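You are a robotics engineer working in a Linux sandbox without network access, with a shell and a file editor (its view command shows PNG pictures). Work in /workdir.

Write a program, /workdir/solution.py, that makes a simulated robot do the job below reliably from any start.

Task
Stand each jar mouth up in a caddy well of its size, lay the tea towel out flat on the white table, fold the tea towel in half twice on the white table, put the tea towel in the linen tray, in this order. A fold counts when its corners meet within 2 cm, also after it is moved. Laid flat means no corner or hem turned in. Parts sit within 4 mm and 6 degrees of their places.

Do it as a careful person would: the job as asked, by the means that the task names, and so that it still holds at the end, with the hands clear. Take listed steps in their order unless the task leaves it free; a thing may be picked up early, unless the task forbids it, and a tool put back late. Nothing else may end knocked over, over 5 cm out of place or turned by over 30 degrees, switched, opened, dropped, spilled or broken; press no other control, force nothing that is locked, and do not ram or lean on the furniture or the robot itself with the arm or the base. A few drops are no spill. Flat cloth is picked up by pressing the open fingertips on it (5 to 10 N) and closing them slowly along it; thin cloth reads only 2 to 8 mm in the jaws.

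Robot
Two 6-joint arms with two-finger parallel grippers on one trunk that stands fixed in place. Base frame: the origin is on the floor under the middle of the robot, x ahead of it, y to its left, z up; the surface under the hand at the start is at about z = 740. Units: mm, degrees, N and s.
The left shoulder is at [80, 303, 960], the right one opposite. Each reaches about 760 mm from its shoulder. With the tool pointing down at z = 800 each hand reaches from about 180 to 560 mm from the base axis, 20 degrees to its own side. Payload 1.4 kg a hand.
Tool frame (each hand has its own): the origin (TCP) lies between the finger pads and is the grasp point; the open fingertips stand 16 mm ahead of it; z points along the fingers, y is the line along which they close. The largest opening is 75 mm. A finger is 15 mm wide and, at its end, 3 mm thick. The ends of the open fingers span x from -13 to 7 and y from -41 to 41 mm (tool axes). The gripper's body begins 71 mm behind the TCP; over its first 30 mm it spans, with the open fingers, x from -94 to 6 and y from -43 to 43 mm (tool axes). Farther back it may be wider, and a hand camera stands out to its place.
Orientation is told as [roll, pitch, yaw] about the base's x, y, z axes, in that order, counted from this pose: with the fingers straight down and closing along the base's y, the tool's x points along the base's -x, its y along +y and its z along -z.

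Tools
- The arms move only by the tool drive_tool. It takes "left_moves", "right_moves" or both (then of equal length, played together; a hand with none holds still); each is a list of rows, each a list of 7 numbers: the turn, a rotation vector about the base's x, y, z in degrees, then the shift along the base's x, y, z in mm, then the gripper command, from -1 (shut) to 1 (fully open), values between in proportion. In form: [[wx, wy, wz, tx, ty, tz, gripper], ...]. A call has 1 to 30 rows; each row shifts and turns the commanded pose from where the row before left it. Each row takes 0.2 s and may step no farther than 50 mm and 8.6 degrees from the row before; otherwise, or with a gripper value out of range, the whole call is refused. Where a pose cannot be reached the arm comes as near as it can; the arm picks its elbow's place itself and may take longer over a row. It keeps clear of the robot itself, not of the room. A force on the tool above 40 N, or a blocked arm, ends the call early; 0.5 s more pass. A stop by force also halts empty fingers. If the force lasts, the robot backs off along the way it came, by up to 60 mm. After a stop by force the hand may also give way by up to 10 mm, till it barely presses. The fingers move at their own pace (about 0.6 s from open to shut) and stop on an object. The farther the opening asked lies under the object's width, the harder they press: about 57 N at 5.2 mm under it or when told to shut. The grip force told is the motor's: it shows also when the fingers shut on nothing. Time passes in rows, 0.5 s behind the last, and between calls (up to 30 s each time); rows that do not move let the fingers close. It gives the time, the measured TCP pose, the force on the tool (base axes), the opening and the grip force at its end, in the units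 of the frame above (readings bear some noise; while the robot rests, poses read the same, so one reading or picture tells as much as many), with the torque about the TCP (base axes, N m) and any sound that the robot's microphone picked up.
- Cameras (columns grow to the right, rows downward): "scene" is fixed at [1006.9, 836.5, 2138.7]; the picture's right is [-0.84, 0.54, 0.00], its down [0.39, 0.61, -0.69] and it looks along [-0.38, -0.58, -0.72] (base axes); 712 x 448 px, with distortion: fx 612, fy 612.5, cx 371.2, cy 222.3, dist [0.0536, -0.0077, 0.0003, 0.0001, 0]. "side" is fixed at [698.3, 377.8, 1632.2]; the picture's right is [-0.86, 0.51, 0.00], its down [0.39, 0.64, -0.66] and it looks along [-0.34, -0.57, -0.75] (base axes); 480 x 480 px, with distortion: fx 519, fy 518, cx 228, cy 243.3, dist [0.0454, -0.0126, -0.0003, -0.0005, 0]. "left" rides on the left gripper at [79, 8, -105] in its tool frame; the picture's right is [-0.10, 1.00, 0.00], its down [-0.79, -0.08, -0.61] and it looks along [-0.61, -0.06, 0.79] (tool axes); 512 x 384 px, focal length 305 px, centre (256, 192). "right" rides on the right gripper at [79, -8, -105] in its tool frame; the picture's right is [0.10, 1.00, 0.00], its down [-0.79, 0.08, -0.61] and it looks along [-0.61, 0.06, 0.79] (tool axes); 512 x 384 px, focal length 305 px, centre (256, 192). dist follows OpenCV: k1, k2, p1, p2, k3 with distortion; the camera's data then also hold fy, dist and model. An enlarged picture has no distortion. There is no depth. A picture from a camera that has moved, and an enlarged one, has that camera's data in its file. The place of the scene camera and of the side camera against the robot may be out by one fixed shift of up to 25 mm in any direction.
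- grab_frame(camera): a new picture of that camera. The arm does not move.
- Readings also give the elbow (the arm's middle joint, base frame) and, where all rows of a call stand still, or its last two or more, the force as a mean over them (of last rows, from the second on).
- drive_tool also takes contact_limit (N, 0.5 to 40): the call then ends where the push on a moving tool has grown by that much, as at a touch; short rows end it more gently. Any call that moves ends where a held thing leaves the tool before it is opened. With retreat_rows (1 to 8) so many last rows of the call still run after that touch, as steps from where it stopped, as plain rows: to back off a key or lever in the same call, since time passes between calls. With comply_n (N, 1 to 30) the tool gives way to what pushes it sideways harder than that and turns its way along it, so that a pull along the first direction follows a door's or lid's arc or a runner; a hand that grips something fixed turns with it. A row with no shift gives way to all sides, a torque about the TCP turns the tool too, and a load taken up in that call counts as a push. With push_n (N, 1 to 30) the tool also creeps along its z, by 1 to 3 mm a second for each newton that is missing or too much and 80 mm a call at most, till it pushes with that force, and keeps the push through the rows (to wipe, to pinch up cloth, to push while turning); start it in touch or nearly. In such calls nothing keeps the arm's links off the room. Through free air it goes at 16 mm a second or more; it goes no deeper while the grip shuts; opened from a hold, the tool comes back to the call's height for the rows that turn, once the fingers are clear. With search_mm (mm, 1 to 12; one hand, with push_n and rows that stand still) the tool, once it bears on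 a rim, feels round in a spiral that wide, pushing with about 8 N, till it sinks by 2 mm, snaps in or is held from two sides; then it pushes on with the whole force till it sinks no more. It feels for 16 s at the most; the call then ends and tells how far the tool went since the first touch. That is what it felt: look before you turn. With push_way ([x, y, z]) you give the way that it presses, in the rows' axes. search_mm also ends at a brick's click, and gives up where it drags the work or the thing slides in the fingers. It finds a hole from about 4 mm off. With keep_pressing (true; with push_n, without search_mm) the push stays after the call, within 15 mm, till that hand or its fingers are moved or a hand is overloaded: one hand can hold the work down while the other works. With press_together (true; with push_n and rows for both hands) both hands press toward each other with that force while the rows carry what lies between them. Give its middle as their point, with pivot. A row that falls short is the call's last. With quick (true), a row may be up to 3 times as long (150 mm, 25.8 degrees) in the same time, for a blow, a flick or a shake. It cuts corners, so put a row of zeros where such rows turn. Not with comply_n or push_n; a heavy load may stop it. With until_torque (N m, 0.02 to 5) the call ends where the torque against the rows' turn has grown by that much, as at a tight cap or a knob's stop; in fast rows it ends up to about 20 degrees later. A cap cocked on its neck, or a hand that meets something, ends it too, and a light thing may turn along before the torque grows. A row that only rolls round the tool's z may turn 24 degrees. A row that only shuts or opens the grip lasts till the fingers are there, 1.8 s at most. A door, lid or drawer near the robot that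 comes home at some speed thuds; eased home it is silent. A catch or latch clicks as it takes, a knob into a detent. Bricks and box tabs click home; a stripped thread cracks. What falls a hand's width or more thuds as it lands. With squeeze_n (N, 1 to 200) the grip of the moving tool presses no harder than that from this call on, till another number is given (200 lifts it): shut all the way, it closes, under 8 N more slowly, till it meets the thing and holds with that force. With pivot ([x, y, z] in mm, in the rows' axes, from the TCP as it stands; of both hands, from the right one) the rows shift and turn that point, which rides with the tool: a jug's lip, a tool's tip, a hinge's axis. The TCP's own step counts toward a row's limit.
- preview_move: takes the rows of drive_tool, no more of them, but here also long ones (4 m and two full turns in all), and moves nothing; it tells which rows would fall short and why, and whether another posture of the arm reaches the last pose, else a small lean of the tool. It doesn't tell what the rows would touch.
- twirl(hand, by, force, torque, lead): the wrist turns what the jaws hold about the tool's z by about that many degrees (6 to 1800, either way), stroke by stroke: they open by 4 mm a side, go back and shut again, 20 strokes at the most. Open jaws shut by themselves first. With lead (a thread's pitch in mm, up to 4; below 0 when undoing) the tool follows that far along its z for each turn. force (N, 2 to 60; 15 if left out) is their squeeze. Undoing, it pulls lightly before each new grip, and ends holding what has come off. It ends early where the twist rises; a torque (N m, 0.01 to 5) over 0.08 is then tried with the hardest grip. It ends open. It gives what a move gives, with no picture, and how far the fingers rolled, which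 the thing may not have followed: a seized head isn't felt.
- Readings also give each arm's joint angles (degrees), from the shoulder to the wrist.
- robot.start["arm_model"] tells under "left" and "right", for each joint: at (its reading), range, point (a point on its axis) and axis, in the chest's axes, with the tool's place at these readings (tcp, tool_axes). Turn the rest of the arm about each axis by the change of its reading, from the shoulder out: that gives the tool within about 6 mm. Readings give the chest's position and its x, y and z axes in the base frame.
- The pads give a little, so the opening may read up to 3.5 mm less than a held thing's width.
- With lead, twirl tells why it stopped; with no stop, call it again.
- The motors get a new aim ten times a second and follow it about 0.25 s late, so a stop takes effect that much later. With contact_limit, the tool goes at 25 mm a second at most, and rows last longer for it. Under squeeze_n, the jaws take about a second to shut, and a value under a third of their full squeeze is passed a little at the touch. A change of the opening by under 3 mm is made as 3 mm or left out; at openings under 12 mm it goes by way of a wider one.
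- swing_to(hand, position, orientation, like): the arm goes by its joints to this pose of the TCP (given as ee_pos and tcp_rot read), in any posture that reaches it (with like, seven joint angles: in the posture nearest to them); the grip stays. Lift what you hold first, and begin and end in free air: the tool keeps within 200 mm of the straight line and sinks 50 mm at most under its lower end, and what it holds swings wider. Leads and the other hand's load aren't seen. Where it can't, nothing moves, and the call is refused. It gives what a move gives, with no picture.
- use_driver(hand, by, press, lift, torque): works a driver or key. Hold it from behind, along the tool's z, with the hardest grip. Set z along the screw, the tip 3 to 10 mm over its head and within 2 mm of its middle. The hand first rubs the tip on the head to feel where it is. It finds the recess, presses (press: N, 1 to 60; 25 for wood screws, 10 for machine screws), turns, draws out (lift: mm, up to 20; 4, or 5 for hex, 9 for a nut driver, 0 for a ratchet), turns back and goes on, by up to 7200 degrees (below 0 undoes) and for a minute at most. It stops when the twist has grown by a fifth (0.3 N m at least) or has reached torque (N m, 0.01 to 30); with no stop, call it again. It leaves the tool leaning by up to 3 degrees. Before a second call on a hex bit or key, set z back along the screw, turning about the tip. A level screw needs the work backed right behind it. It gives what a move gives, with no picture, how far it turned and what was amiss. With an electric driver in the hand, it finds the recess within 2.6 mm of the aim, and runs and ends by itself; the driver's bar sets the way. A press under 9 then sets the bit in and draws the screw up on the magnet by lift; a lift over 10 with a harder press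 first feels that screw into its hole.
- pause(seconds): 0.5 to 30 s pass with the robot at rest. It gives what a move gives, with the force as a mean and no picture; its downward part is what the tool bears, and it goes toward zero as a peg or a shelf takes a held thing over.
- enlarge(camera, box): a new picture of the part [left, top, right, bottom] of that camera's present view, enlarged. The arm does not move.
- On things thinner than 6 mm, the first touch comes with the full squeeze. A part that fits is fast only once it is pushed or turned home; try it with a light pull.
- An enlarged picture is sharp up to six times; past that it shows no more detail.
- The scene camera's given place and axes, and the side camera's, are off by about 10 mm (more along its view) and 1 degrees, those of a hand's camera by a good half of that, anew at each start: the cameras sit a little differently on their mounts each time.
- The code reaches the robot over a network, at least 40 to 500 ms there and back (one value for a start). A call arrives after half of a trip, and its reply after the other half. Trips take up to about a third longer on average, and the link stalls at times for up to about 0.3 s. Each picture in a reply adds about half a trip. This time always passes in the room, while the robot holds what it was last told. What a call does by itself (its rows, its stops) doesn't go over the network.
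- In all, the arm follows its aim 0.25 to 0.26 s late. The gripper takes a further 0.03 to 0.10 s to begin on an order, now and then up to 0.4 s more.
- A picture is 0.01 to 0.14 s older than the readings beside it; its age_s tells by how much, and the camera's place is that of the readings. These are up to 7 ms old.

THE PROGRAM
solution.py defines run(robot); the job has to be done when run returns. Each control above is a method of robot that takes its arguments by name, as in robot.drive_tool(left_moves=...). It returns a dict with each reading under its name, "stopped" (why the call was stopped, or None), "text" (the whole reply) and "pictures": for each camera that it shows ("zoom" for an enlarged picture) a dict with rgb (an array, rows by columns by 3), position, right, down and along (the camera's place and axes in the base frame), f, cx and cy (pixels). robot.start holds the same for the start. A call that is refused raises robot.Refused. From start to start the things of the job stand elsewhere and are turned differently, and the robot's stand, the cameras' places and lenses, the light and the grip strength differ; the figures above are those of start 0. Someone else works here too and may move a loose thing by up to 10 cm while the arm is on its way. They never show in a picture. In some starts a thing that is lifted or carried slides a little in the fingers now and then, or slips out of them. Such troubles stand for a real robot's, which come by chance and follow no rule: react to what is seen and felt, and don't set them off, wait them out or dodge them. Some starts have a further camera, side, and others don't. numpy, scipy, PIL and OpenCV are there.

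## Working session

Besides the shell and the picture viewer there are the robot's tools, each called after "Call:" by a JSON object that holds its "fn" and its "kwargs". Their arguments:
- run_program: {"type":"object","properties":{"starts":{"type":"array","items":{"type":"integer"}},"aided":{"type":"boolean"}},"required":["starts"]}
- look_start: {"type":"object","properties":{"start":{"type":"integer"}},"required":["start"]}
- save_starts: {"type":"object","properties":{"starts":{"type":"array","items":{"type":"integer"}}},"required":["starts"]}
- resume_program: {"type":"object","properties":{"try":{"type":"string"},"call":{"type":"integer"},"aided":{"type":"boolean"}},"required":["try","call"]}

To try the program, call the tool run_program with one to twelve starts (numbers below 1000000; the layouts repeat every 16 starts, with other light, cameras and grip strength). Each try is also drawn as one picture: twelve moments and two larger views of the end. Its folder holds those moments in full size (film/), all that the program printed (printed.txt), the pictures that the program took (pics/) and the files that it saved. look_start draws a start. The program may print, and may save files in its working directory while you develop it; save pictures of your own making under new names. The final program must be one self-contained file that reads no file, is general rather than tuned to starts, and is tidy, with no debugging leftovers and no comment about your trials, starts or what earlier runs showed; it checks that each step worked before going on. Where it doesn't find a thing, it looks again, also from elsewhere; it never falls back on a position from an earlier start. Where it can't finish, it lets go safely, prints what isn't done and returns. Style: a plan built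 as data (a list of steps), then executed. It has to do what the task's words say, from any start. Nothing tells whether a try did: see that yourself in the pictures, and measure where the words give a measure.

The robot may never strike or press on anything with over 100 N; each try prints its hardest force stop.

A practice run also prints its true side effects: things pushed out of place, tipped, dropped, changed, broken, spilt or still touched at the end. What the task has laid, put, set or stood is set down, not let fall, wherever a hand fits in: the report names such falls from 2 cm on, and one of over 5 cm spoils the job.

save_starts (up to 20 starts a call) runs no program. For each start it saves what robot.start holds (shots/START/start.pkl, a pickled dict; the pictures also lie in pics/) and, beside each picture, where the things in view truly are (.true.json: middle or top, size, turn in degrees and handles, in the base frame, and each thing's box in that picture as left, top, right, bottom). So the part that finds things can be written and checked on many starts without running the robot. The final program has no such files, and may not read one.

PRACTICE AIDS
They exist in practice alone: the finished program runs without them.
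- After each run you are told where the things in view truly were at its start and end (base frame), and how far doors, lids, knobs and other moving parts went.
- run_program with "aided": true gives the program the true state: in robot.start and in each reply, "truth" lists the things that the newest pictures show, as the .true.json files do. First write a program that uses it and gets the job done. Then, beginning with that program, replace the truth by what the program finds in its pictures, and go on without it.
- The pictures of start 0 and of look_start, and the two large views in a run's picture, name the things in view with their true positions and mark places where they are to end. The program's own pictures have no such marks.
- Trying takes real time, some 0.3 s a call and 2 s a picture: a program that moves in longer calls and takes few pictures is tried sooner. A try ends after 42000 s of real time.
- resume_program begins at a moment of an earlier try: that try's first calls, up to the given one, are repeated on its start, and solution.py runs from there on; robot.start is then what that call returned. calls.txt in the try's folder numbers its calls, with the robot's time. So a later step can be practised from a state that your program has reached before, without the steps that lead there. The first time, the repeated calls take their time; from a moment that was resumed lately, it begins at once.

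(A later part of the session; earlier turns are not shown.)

View /workdir/view/a.png

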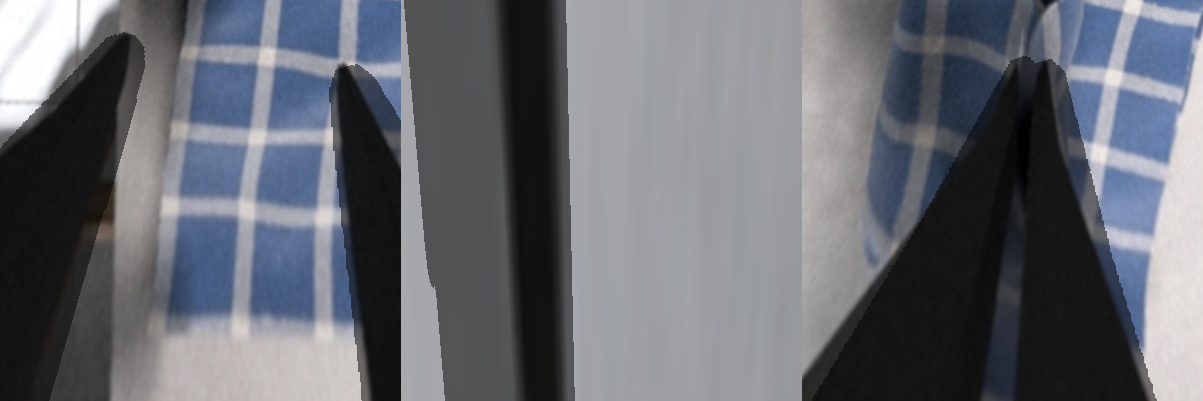

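```bash
cd /workdir; ls src dev; wc -l src/*
```

```text
dev:
__pycache__
c.sh
ed.py
fake.py
harness.py
jr.py
kin.py
kit.py
kit2.py
kit3.py
kit3_hook.txt
lg.py
mont.py
o.sh
old
pick.py
pics.py
pnp.pkl
r.sh
replay.py
rows.py
s.sh
seq.py
smoke.sh
sol.py
t1.py
t10.py
t11.py
t12.py
t13.py
t14.py
t15.py
t16.py
t17.py
t18.py
t19.py
t2.py
t20.py
t21.py
t22.py
t23.py
t24.py
t25.py
t26.py
t27.py
t28.py
t29.py
t3.py
t30.py
t31.py
t32.py
t33.py
t34.py
t35.py
t36.py
t37.py
t38.py
t39.py
t3b.py
t4.py
t40.py
t41.py
t42.py
t43.py
t44.py
t45.py
t46.py
t5.py
t6.py
t7.py
t8.py
t9.py
truth.py
tw.py
vis0.py
x_calib.py
x_full.py
x_jars.py
x_r.py
x_r1.py
x_r2.py
x_r3.py
x_smoke.py
x_smoke2.py
x_towel.py
xbot.py

src:
00_head.py
10_arm.py
20_rig.py
30_view.py
35_calib.py
40_find.py
42_jars_see.py
43_close.py
45_room.py
50_station.py
55_survey.py
60_jar_plan.py
62_jar_move.py
70_towel_see.py
72_towel_haul.py
74_towel_steps.py
80_plan.py
   106 src/00_head.py
   195 src/10_arm.py
   143 src/20_rig.py
   144 src/30_view.py
   250 src/35_calib.py
   148 src/40_find.py
   145 src/42_jars_see.py
    99 src/43_close.py
    80 src/45_room.py
   160 src/50_station.py
   173 src/55_survey.py
   119 src/60_jar_plan.py
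   252 src/62_jar_move.py
   221 src/70_towel_see.py
   302 src/72_towel_haul.py
   340 src/74_towel_steps.py
    41 src/80_plan.py
  2918 total
```

```bash
cd /workdir; cat src/70_towel_see.py src/72_towel_haul.py
```

```text
# -------------------------------------------------------------------------------- seeing the towel

TOWEL_LENGTH, TOWEL_WIDTH, CLOTH_Z = 388.0, 310.0, TABLE_Z + 2
TOWEL_AREA = TOWEL_LENGTH * TOWEL_WIDTH
OUTLINE_STEP = 4.0
CHECK, STRIPE = 39.3, 8.6


def blue_cells(grid, view, shown):
    """Those of the cells shown that are clearly bluer than the white table, with the stripes between them."""
    shade = np.log(grid.map(view, blur(view.rgb, 0.8), CLOTH_Z) + 12)
    tint = shade[..., 2] - shade[..., 0]
    tint -= np.clip(np.percentile(np.append(tint[shown], 0), 25), -0.25, 0.08)
    level = np.clip(0.45 * np.median(np.append(tint[shown & (tint > 0.2)], 1)), 0.14, 0.22)
    blue = cv2.morphologyEx(np.uint8(shown & (tint > level)), cv2.MORPH_OPEN, disc(1))
    return cv2.morphologyEx(blue, cv2.MORPH_CLOSE, disc(7))


def shaded_cells(grid, eye, box, top):
    """The cells of the table that a box covers or hides from an eye."""
    corners = at_height(box.corners, top)
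    shadow = eye + (corners - eye) * (eye[2] - TABLE_Z) / max(eye[2] - top, 20)
    hull = cv2.convexHull(grid.to_cells(np.vstack([corners, shadow])).astype(np.int32))
    return cv2.fillConvexPoly(np.zeros(grid.points.shape[:2], np.uint8), hull, 1) > 0


def thread_directions(colours):
    """The direction of the towel's check in each cell, as a complex number of four times its angle."""
    down, right = np.gradient(blur(np.log(colours[..., 0] + 20), 1.0))
    slope = right + 1j * down
    return slope ** 4 / (abs(slope) ** 3 + 1e-9)


def cloth_and_bare(room, grid, view):
    """The cells in which a view shows the towel, and those in which it shows that the towel is not."""
    shown = grid.shown(view, CLOTH_Z) & ~shaded_cells(grid, view.position, room.caddy, SAFE_HEIGHT)
    blue = blue_cells(grid, view, shown & (room.table.outside(grid.points) < -5))
    return blue, cv2.erode(np.uint8(shown), disc(3)) & (1 - blue)


def side_lengths(corners):
    return norm(np.roll(corners, -1, axis=0) - corners)


def evenly_spaced(ring):
    ring = np.vstack([ring, ring[0]])
    way = np.concatenate([[0], np.cumsum(norm(np.diff(ring, axis=0)))])
    return resample(ring, way, np.arange(0, way[-1] + 1e-6, OUTLINE_STEP))


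def with_pale_border(outline, views):
    """The outline of the blue, widened as far as the stripes that cross it go on."""
    def smooth(values, length):
        return gaussian_filter1d(values, length / OUTLINE_STEP, axis=0, mode="wrap")

    outline, offsets = smooth(outline, 3), np.arange(-5.0, 14)
    normals = left_of(unit(np.roll(outline, 3, axis=0) - np.roll(outline, -3, axis=0)))
    points = at_height(outline[:, None] + offsets[:, None] * normals[:, None], CLOTH_Z)
    echo = np.zeros(points.shape[:2])
    for view in views:
        red = sample(np.where(view.unhidden(), np.log(view.rgb[..., 0] + np.float32(20)), np.nan), view.project(points))
        stripes = red - smooth(red, 10)
        echo += np.where(np.isfinite(stripes).all(axis=1, keepdims=True), stripes * stripes[:, :1], 0)
    echo = smooth(echo, 14)
    border = np.minimum.accumulate(echo > 0.3 * echo[:, :1], axis=1).sum(axis=1) + offsets[0] - 1
    return evenly_spaced(outline + median_filter(np.maximum(border, 0), 21, mode="wrap")[:, None] * normals)


@dataclass
class Hem:
    """A straight stretch of the outline; `flaw` tells by how much it is unlike a whole side of the towel."""
    start: np.ndarray
    end: np.ndarray
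    alignment: float
    flaw: float


@dataclass
class Patch:
    """The part of the uppermost cloth round a spot, which counts from a corner along its two hems.

    The check ends in a pale stripe at those hems that face the way `pale`, and in blue at the others.
    """
    corner: np.ndarray
    hems: np.ndarray
    pale: np.ndarray
    spot: tuple = (26, 26)

    def locate(self, view, reach=15):
        """How well a view shows the check near there (1 at best), and by how much it lies off."""
        steps = np.arange(-48.0 - reach, 49 + reach)
        own = np.stack(np.meshgrid(steps, steps), axis=-1) + self.spot
        is_stripe = -own * np.sign(self.hems @ self.pale) % CHECK < STRIPE
        check = blur(np.where(is_stripe, 0.3, 1).prod(axis=-1) * (own > 0).all(axis=-1), 1.2)
        inner = np.s_[reach:-reach, reach:-reach]
        pixels = view.project(self.corner + own[inner] @ self.hems)
        shown = np.float32(sample(view.unhidden(), pixels, 0) > 0.9)
        if (shown * check[inner]).sum() < 500:
            return 0.0, np.zeros(3)
        shade = np.log(sample(blur(view.rgb, 0.6), pixels, 0) + 12)
        match = np.nan_to_num(cv2.matchTemplate(check, shade[..., 2] - shade[..., 0], cv2.TM_CCOEFF_NORMED, mask=shown), posinf=0)
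        return match.max(), (reach - np.array(np.unravel_index(match.argmax(), match.shape))[::-1]) @ self.hems


class Towel:
    """The towel's outline on the table, anticlockwise: where some view shows it and none shows bare table."""

    def __init__(self, room, views):
        self.room, self.views, self.grid = room, views, Grid(room.table.middle, 560, 2)
        grid = self.grid
        cloth, bare = np.max([cloth_and_bare(room, grid, view) for view in views], axis=0)
        blue = cv2.morphologyEx(cv2.morphologyEx(cloth & (1 - bare), cv2.MORPH_OPEN, disc(1)), cv2.MORPH_CLOSE, disc(7))
        contours, _ = cv2.findContours(blue, cv2.RETR_EXTERNAL, cv2.CHAIN_APPROX_NONE)
        contour = max(contours, key=cv2.contourArea, default=np.zeros((1, 1, 2), np.int32))[::-1, 0]
        self.share_seen = cv2.dilate(bare, disc(5))[contour[:, 1], contour[:, 0]].mean()
        self.outline = with_pale_border(evenly_spaced(at_height(grid.to_room(contour), TABLE_Z)), views)
        self.area = cv2.contourArea(np.float32(self.outline[:, :2]))
        self.mask = cv2.fillPoly(0 * blue, [np.rint(grid.to_cells(self.outline)).astype(np.int32)], 1)
        self.points = at_height(grid.points[self.mask > 0], TABLE_Z)
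        self.middle, self.footprint = self.points.mean(axis=0), grid.points[::7, ::7][self.mask[::7, ::7] > 0]

    def depth(self, points):
        """How far points lie inside the outline."""
        inside = cv2.distanceTransform(self.mask, cv2.DIST_L2, 5)
        return self.grid.cell * sample(inside, self.grid.to_cells(points), 0)

    def has_moved(self, view):
        """Whether a view shows bare table where the towel was, or, if that lay flat, cloth beside it."""
        cloth, bare = cloth_and_bare(self.room, self.grid, view)
        beside = 1 - cv2.dilate(self.mask, disc(14 if self.raggedness < 15 else 60))
        return (bare & cv2.erode(self.mask, disc(11)) | cloth & beside & cv2.dilate(self.mask, disc(40))).sum() > 200

    @property
    def sides(self):
        """The lengths of the sides, in two pairs of a short and a long one."""
        return np.sort(side_lengths(self.corners).reshape(2, 2))

    @property
    def raggedness(self):
        """How far the outline strays from the four-sided figure that fits it."""
        sides = np.linspace(self.corners, np.roll(self.corners, -1, axis=0), 80).reshape(-1, 1, 3)
        distances = norm(sides - self.outline)
        return max(distances.min(axis=0).max(), distances.min(axis=1).max())

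    def corner_patches(self, pale, z=CLOTH_Z):
        sides = np.roll(self.corners, -1, axis=0) - self.corners
        ways = unit(sides - np.roll(sides, 2, axis=0))
        return [Patch(at_height(corner, z), np.array([ways[i], -ways[i - 1]]), pale) for i, corner in enumerate(self.corners)]

    def pale_way(self):
        """The way from the flat towel's middle to the corner at which its two pale hems meet."""
        return max(unit(self.corners - self.middle), key=lambda pale: sum(
            patch.locate(view)[0] for patch in self.corner_patches(pale) for view in self.views))

    def tips(self):
        """The points of the outline that stand out most, the farthest first."""
        tips = []
        for point in self.outline[np.argsort(-norm(self.outline - self.middle))]:
            if all(norm(point - tip) > 110 for tip in tips):
                tips.append(point)
        return tips

    def hems(self):
        """The straight stretches of the outline, with how well each runs along the check."""
        count, spans = len(self.outline), np.arange(int(1.4 * TOWEL_LENGTH / OUTLINE_STEP))
        ahead = self.outline[(np.arange(count)[:, None] + spans) % count] - self.outline[:, None]
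        bulge = np.tril(abs(left_of(unit(ahead)) @ np.swapaxes(ahead, 1, 2))).max(axis=2)
        merit = (norm(ahead) - 3 * bulge) * (bulge < 3 + 0.04 * norm(ahead))
        threads, hems = self.grid.merge(self.views, CLOTH_Z, thread_directions)[self.mask > 0], []
        while merit.max() > 110:
            first, span = np.unravel_index(merit.argmax(), merit.shape)
            start, along, length = self.outline[first], unit(ahead[first, span]), norm(ahead[first, span])
            offset = (np.arange(count)[:, None] - first) % count
            merit[(offset < span - 3) | (offset + spans > count + 3)] = 0
            x, y = (self.points - start) @ along, (self.points - start) @ left_of(along)
            band = threads[(x > 0) & (x < length) & (y > bulge[first, span] + 5) & (y < 70)]
            alignment = (band.sum() * np.exp(-4j * bearing(along))).real / (abs(band).sum() + 1e-9)
            overhang = np.ptp(np.append(x[y < 60], [0, length])) - length
            shortfall = min(abs(length + 8 - side) for side in (TOWEL_WIDTH, TOWEL_LENGTH))
            hems.append(Hem(start, start + length * along, alignment, overhang + shortfall))
        return hems

    @cached_property
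    def corners(self):
        """The corners, anticlockwise, of the four-sided figure that fits the outline."""
        corners = at_height(cv2.boxPoints(cv2.minAreaRect(np.float32(self.outline[:, :2]))), TABLE_Z)
        for _ in range(3):
            normals = left_of(unit(np.roll(corners, -1, axis=0) - corners))
            nearest = abs(self.outline @ normals.T - (corners * normals).sum(axis=1)).argmin(axis=1)
            if np.bincount(nearest, minlength=4).min() < 5:
                break
            lines = np.array([cv2.fitLine(np.float32(self.outline[nearest == side, :2]), cv2.DIST_HUBER, 0, 0.01, 0.01)
                              for side in range(4)])[..., 0]
            lines = np.cross(at_height(lines[:, 2:], 1.0), at_height(lines, 0.0))
            crossings = np.cross(np.roll(lines, 1, axis=0), lines)
            if abs(crossings[:, 2]).min() < 0.7:
                break
            corners = at_height(crossings / crossings[:, 2:], TABLE_Z)
        return corners


def see_towel(station, near=None):
    """Looks for the towel around some points, and all over the table if it is not wholly there."""
    room, views = station.room, []
    for attempt in range(4):
        points = table_points(room.table, 45)
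        if near is not None:
            points = points[norm(points[:, None, :2] - near[:, :2]).min(axis=1) < 70]
        views += station.overlook(station.arms, points)
        if attempt == 1:
            station.park(showing=points)
        if attempt < 2:
            views += station.watch(surroundings(points, 40))
        towel = Towel(room, views)
        near = towel.footprint if towel.area > 0.1 * TOWEL_AREA else None
        if near is not None and towel.share_seen > 0.98 - 0.15 * attempt:
            room.towel = near
            return towel
    raise Trouble("the tea towel is not in sight")


# ------------------------------------------------------------------------------- hauling the towel

HOVER, NEAR, LOOSE_HOLD = 70.0, 20.0, 20.0
HAND_ANGLES = [np.array([0, 180]) * DEG, np.arange(-75, 76, 15) * DEG,
               np.arange(-70, 91, 10) * DEG, np.arange(-60, 61, 15) * DEG]
SUBSTEPS, TOP = 6, 4


@dataclass
class Pinch:
    """How the fingers take up cloth and put it down.

    They come down this far open, with their middle `lead` outward of the point at which they meet,
    press with `force`, the outer finger lower by the angle `cant`, and stay open by `bulk` at least
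    when they have caught enough.
    `strictness` tells how much the direction in which they close matters, `within` how much the
    place does. They draw the cloth over the table by `drag` and let go at the height `drop`.
    """
    opening: float
    lead: float
    strictness: float
    within: float
    drop: float
    drag: float = 70.0
    force: float = 4.0
    bulk: float = 1.4
    cant: float = 0.0


# A light pinch with both fingers on the cloth takes the top layer alone.
CORNER_PINCH = Pinch(opening=50, lead=25, strictness=3, within=6, drop=28)
TIP_PINCH = Pinch(opening=54, lead=27, strictness=0.5, within=10, drop=28)
PEELING_PINCH = Pinch(opening=42, lead=0, strictness=3, within=4, drop=25)
MIDDLE_PINCH = Pinch(opening=42, lead=0, strictness=6, within=2.5, drop=13, drag=120, force=7)
DOUBLE_HEM_PINCH = Pinch(opening=64, lead=32, strictness=12, within=2.5, drop=15, force=6, bulk=2, cant=4.5 * DEG)
RESTING_TOUCH = Pinch(opening=14, lead=0, strictness=0.1, within=15, drop=0, force=2)
TOWING_PINCH = Pinch(opening=54, lead=27, strictness=6, within=4, drop=16, force=8, bulk=3)


@dataclass
class Pull:
    """What one hand does with the towel.

    The fingers meet at the first point of the track, let go at its last point and then move on by
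    `sweep`. `outward` is the heading of the line of the fingers that is wanted at each point.
    `marks` are the patches of cloth by which the hand's camera checks the first and the last point.
    """
    arm: Arm
    track: np.ndarray
    outward: np.ndarray
    sweep: np.ndarray
    marks: tuple = ()


def canted_attitude(yaw, lean, cant):
    return turn_about(2, yaw) @ turn_about(0, cant) @ attitude(0, lean)


def cheapest_sequence(costs, axes, weight):
    """The cheapest way through one grid of costs after the other; steps cost their square.

    It never moves along the first axis. Returns the cost and the values of the axes on the way.
    """
    totals = [costs[0]]
    for cost in costs[1:]:
        total = totals[-1]
        for index, axis in enumerate(axes[1:], 1):
            steps = weight * (axis[:, None] - axis) ** 2
            total = np.moveaxis((np.moveaxis(total, index, -1)[..., None] + steps).min(axis=-2), -1, index)
        totals.append(total + cost)
    grid = np.stack(np.meshgrid(*axes, indexing="ij"), axis=-1).reshape(-1, len(axes))
    way = [grid[totals[-1].argmin()]]
    for total in totals[-2::-1]:
        steps = np.where(grid[:, 0] == way[0][0], weight * norm(grid - way[0]) ** 2, np.inf)
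        way.insert(0, grid[(total.ravel() + steps).argmin()])
    return totals[-1].min(), np.array(way)


class Haul:
    """One or two hands pinch the towel, take it along their tracks and let go of it."""

    def __init__(self, station, pulls, kind, stretching=False):
        self.kind = kind
        self.station, self.rig, self.room, self.stretching = station, station.rig, station.room, stretching
        self.pulls, self.paths, costs = pulls, {}, {}
        for pull in pulls * len(pulls):
            costs[pull.arm], self.paths[pull.arm] = self.steer(pull)
            self.cost = sum(costs.values())
            if self.cost > 1e3 or len(self.paths) == len(pulls) and self.mutual_gap > 20:
                return
        self.cost += 1e3 * (self.mutual_gap < 8)

    @property
    def mutual_gap(self):
        if len(self.paths) < 2:
            return np.inf
        (arm, path), (other, other_path) = self.paths.items()
        return gap_between(arm, path, other, other_path, (self.kind.opening,) * 2).min()

    def steer(self, pull):
        """The cost and the joint path of the best attitudes of a hand along its track."""
        arm, other, kind = pull.arm, self.rig.other(pull.arm), self.kind
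        spot, beyond = pull.track[0] + kind.lead * heading(pull.outward[0]), pull.track[-1] + pull.sweep
        tips = np.vstack([spot + HOVER * UP, spot, pull.track[1:], beyond, beyond + HOVER * UP])
        yaws = np.pad(pull.outward, (1, 2), mode="edge") + np.pi / 2
        flip, twist, lean, cant = np.meshgrid(*HAND_ANGLES, indexing="ij")
        costs = []
        for index, (tip, yaw) in enumerate(zip(tips, yaws)):
            joints = arm.reach_tip(tip, canted_attitude(yaw + flip + twist, lean, cant + kind.cant * np.cos(flip)))
            margin = 6 + 2 * arm.slack(joints) / DEG
            usable = (margin > 6) & ((index != 1) | (cant == 0))
            for opening in np.linspace(kind.opening, 0, 4 if index == 1 else 1):
                margin[usable] = np.minimum(margin[usable], self.room.clearance(arm, joints[usable], opening) - 4)
            usable &= margin > 0
            if not usable.any():
                return np.inf, None
            if other in self.paths:
                gaps = gap_between(arm, joints[usable], other, self.paths[other][index * SUBSTEPS], (self.kind.opening,) * 2)
                margin[usable] = np.minimum(margin[usable], np.maximum(gaps - 14, (gaps - 14) / 6))
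            at_rest = index in (1, len(tips) - 3)
            posture = (kind.strictness * twist ** 2 + cant ** 2 + 0.3 * lean ** 2) * (3 if at_rest else 0.3)
            costs.append(np.where(usable, 3 * np.exp(-np.maximum(margin, -20) / 7) + posture, 1e4))
        cost, angles = cheapest_sequence(costs, HAND_ANGLES, 2.0)
        angles[:, 3] += kind.cant * np.cos(angles[:, 0])
        angles[:, 0] += yaws
        stations = np.arange(len(tips)) * SUBSTEPS
        tips, angles = (resample(values, stations, np.arange(stations[-1] + 1)) for values in (tips, angles))
        path = arm.reach_tip(tips, canted_attitude(angles[:, :2].sum(axis=1), angles[:, 2], angles[:, 3]))
        is_sound = (arm.slack(path).min() > -2.5 * DEG and abs(np.diff(path, axis=0)).max() < 20 * DEG
                    and self.room.clearance(arm, path, kind.opening).min() > 2)
        return cost + 1e3 * (not is_sound), path

    def shifted(self, arm, index, shift):
        """An arm's posture at a point or part of its path, with the hand shifted."""
        return arm.shift_tip(self.paths[arm][index], shift)

    @property
    def turn(self):
        """The angle by which the haul turns the towel."""
        if len(self.pulls) == 1:
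            return self.pulls[0].outward[-1] - self.pulls[0].outward[0]
        line = bearing(self.pulls[0].track - self.pulls[1].track)
        return line[-1] - line[0]

    def sight(self, arm, mark, reach=15):
        """How far a patch of cloth lies from its expected place, as far as a hand's camera can tell."""
        match, shift = mark.locate(self.station.look(self.station.cameras[arm.name]), reach)
        return shift * (match > 0.6)

    def approach(self, towel):
        station = self.station
        station.park(*[arm for arm in station.arms if arm not in self.paths] or [self.pulls[1].arm])
        for arm, path in self.paths.items():
            arm.opening = self.kind.opening
            station.travel(arm, path[0], rest=2)
        if any(map(towel.has_moved, station.watch(surroundings(towel.outline, 60)))):
            raise Trouble("the tea towel has been moved")
        for pull in self.pulls:
            if pull.marks:
                self.paths[pull.arm] = self.shifted(pull.arm, slice(None), self.sight(pull.arm, pull.marks[0]))

    def press(self, arms, force):
        """Presses open fingertips on their spots; those that come down beside them try again."""
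        shifts = {arm: np.zeros(3) for arm in arms}
        for attempt in range(4):
            self.rig.follow({arm: straight(arm, arm.joints, self.shifted(arm, SUBSTEPS, shift + NEAR * UP))
                             for arm, shift in shifts.items()}, speed=0.4, rest=0)
            self.rig.follow({arm: [self.shifted(arm, SUBSTEPS, shift - 3 * UP)] for arm, shift in shifts.items()},
                            speed=0.15, press=force, rest=2)
            misses = {arm: at_height(arm.tip - arm.tip_at(self.paths[arm][SUBSTEPS]), 0.0) for arm in shifts}
            shifts = {arm: shifts[arm] - 0.8 * miss for arm, miss in misses.items() if norm(miss) > self.kind.within + attempt}
            if not shifts:
                return

    def gather(self, arms):
        """Closes pressed fingers slowly along the cloth, keeping up the push, and lifts them a little."""
        rig, kind, aims = self.rig, self.kind, {}
        for pull in self.pulls:
            arm, (_, tool) = pull.arm, pull.arm.pose
            line = at_height(tool[:, 1], 0.0) * (tool[:, 1] @ heading(pull.outward[0]))
            canted = arm.reach_tip(arm.tip, tilted(0.6 * kind.cant * line) @ tool)
            inward = arm.shift_tip(canted, -kind.lead * line) - arm.joints
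            aims[arm] = arm.aim + np.outer(np.linspace(0.3, 1, 5), inward)
        with suppress(Slip):
            rig.send({arm: aims[arm] for arm in arms}, np.linspace(kind.opening, LOOSE_HOLD, 5))
        for opening in (LOOSE_HOLD, 0.0):
            for _ in range(3):
                with suppress(Slip):
                    rig.send({arm: aims[arm][[-1, -1]] for arm in arms}, [opening] * 2)
                    break
        with suppress(Slip):
            rig.follow({arm: [arm.shift_tip(arm.joints, 10 * UP)] for arm in arms}, rest=2)

    def pinch(self):
        """Takes up the cloth, trying again and harder where the fingers catch too little."""
        rig, arms, kind = self.rig, list(self.paths), self.kind
        for attempt in range(4):
            self.press(arms, kind.force + 1.5 * attempt)
            self.gather(arms)
            arms = [arm for arm in arms if arm.width < kind.bulk]
            if not arms:
                return
            rig.follow({arm: [self.shifted(arm, SUBSTEPS, NEAR * UP)] for arm in arms}, speed=0.3)
            rig.set_jaws(dict.fromkeys(arms, kind.opening))
        raise Trouble("the fingers do not catch the towel")

    def advance(self, first, last, speed=0.6):
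        """Follows a part of the paths; cloth that slips from one hand in the air is still laid down by the other."""
        parts = {arm: path[first:last + 1] for arm, path in self.paths.items()}
        try:
            self.rig.follow(parts, speed, rest=2)
        except Slip:
            reached = first + sum(norm(part - arm.joints) for arm, part in parts.items()).argmin()
            if reached < 2.5 * SUBSTEPS:
                raise
            self.advance(reached, last, speed)

    def span(self, index):
        return norm(np.subtract(*(arm.tip_at(path[index]) for arm, path in self.paths.items())))

    def stretch(self, first, last):
        """Parts the hands along their paths till the cloth holds them back, and keeps them that far apart."""
        one, two = self.paths
        steps = int(np.clip(np.ceil((self.span(last) - self.span(first)) / 35), 1, last - first))
        for index in np.linspace(first, last, steps + 1)[1:].round().astype(int):
            self.advance(index, index, speed=0.3)
            if self.span(index) - norm(one.tip - two.tip) > 22:
                break
        inward = unit(two.tip - one.tip) * max(self.span(last) - norm(one.tip - two.tip), 0) / 2
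        for arm, shift in ((one, inward), (two, -inward)):
            self.paths[arm][last:] = self.shifted(arm, slice(last, None), shift)

    def carry(self):
        first, top, last = 2 * SUBSTEPS, (TOP + 1) * SUBSTEPS, -2 * SUBSTEPS - 1
        if self.stretching:
            self.advance(first, top)
            first = top + SUBSTEPS
            self.stretch(top, first)
        self.advance(first, last)
        self.rig.settle({arm: path[last] for arm, path in self.paths.items()}, within=6, tries=1)

    def release(self, opening=None):
        self.rig.set_jaws(dict.fromkeys(self.paths, opening or self.kind.opening))
        self.rig.follow({arm: path[-2 * SUBSTEPS:] for arm, path in self.paths.items()}, speed=0.35)

    def run(self, towel):
        self.approach(towel)
        self.pinch()
        self.carry()
        self.release()


class Turnover(Haul):
    """Lays one end of the towel on the other. The first hand has the open corner and sets the place."""

    def press(self, arms, force):
        super().press(arms, force)
        arm = self.pulls[0].arm
        if arm in arms:
            self.miss = at_height(arm.tip - arm.tip_at(self.paths[arm][SUBSTEPS]), 0.0)

    def carry(self):
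        pull, way = self.pulls[0], -heading(self.pulls[0].outward[0])
        top, look, last = (TOP + 1) * SUBSTEPS, (TOP + 3) * SUBSTEPS, -2 * SUBSTEPS - 1
        self.advance(2 * SUBSTEPS, top, speed=0.4)
        self.stretch(top, top + SUBSTEPS)
        self.advance(top + SUBSTEPS, look, speed=0.4)
        goal = pull.track[-1] + self.sight(pull.arm, pull.marks[1], 26) + self.miss - 2 * way * (self.miss @ way)
        shift = at_height(goal - pull.arm.tip_at(self.paths[pull.arm][last]), 0.0)
        for arm, path in self.paths.items():
            path[look:] = self.shifted(arm, slice(look, None), shift)
        self.advance(look, last, speed=0.3)
        self.rig.settle({pull.arm: self.paths[pull.arm][last]}, within=2.5, tries=2)

    def release(self):
        """The fingers open only a little, so that they comb the gathered hem forward as they leave."""
        super().release(opening=24.0)


class Slide(Haul):
    """Fingertips that rest on the towel move all its layers over the table together."""

    def run(self, towel):
        self.approach(towel)
        self.press(list(self.paths), self.kind.force)
        self.rig.follow({arm: path[SUBSTEPS:-2 * SUBSTEPS] for arm, path in self.paths.items()},
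                        speed=0.4, press=self.kind.force, rest=2, sliding=True)
        self.rig.follow({arm: arm.shift_tip(np.tile(arm.joints, (3, 1)), np.outer([15, 40, HOVER], UP)) for arm in self.paths}, speed=0.4)


def best_haul(station, options, enough=3):
    """The best of the first few options that the arms can carry out; each is a cost and what makes a haul."""
    found = []
    for cost, pulls, kind, *rest in sorted(options, key=lambda option: option[0]):
        haul = (Slide if kind is RESTING_TOUCH else Turnover if kind is DOUBLE_HEM_PINCH else Haul)(station, pulls, kind, *rest)
        if haul.cost < 1e3:
            found.append((cost + haul.cost, haul))
        if len(found) == enough:
            break
    return min(found, key=lambda option: option[0], default=(0, None))[1]
```

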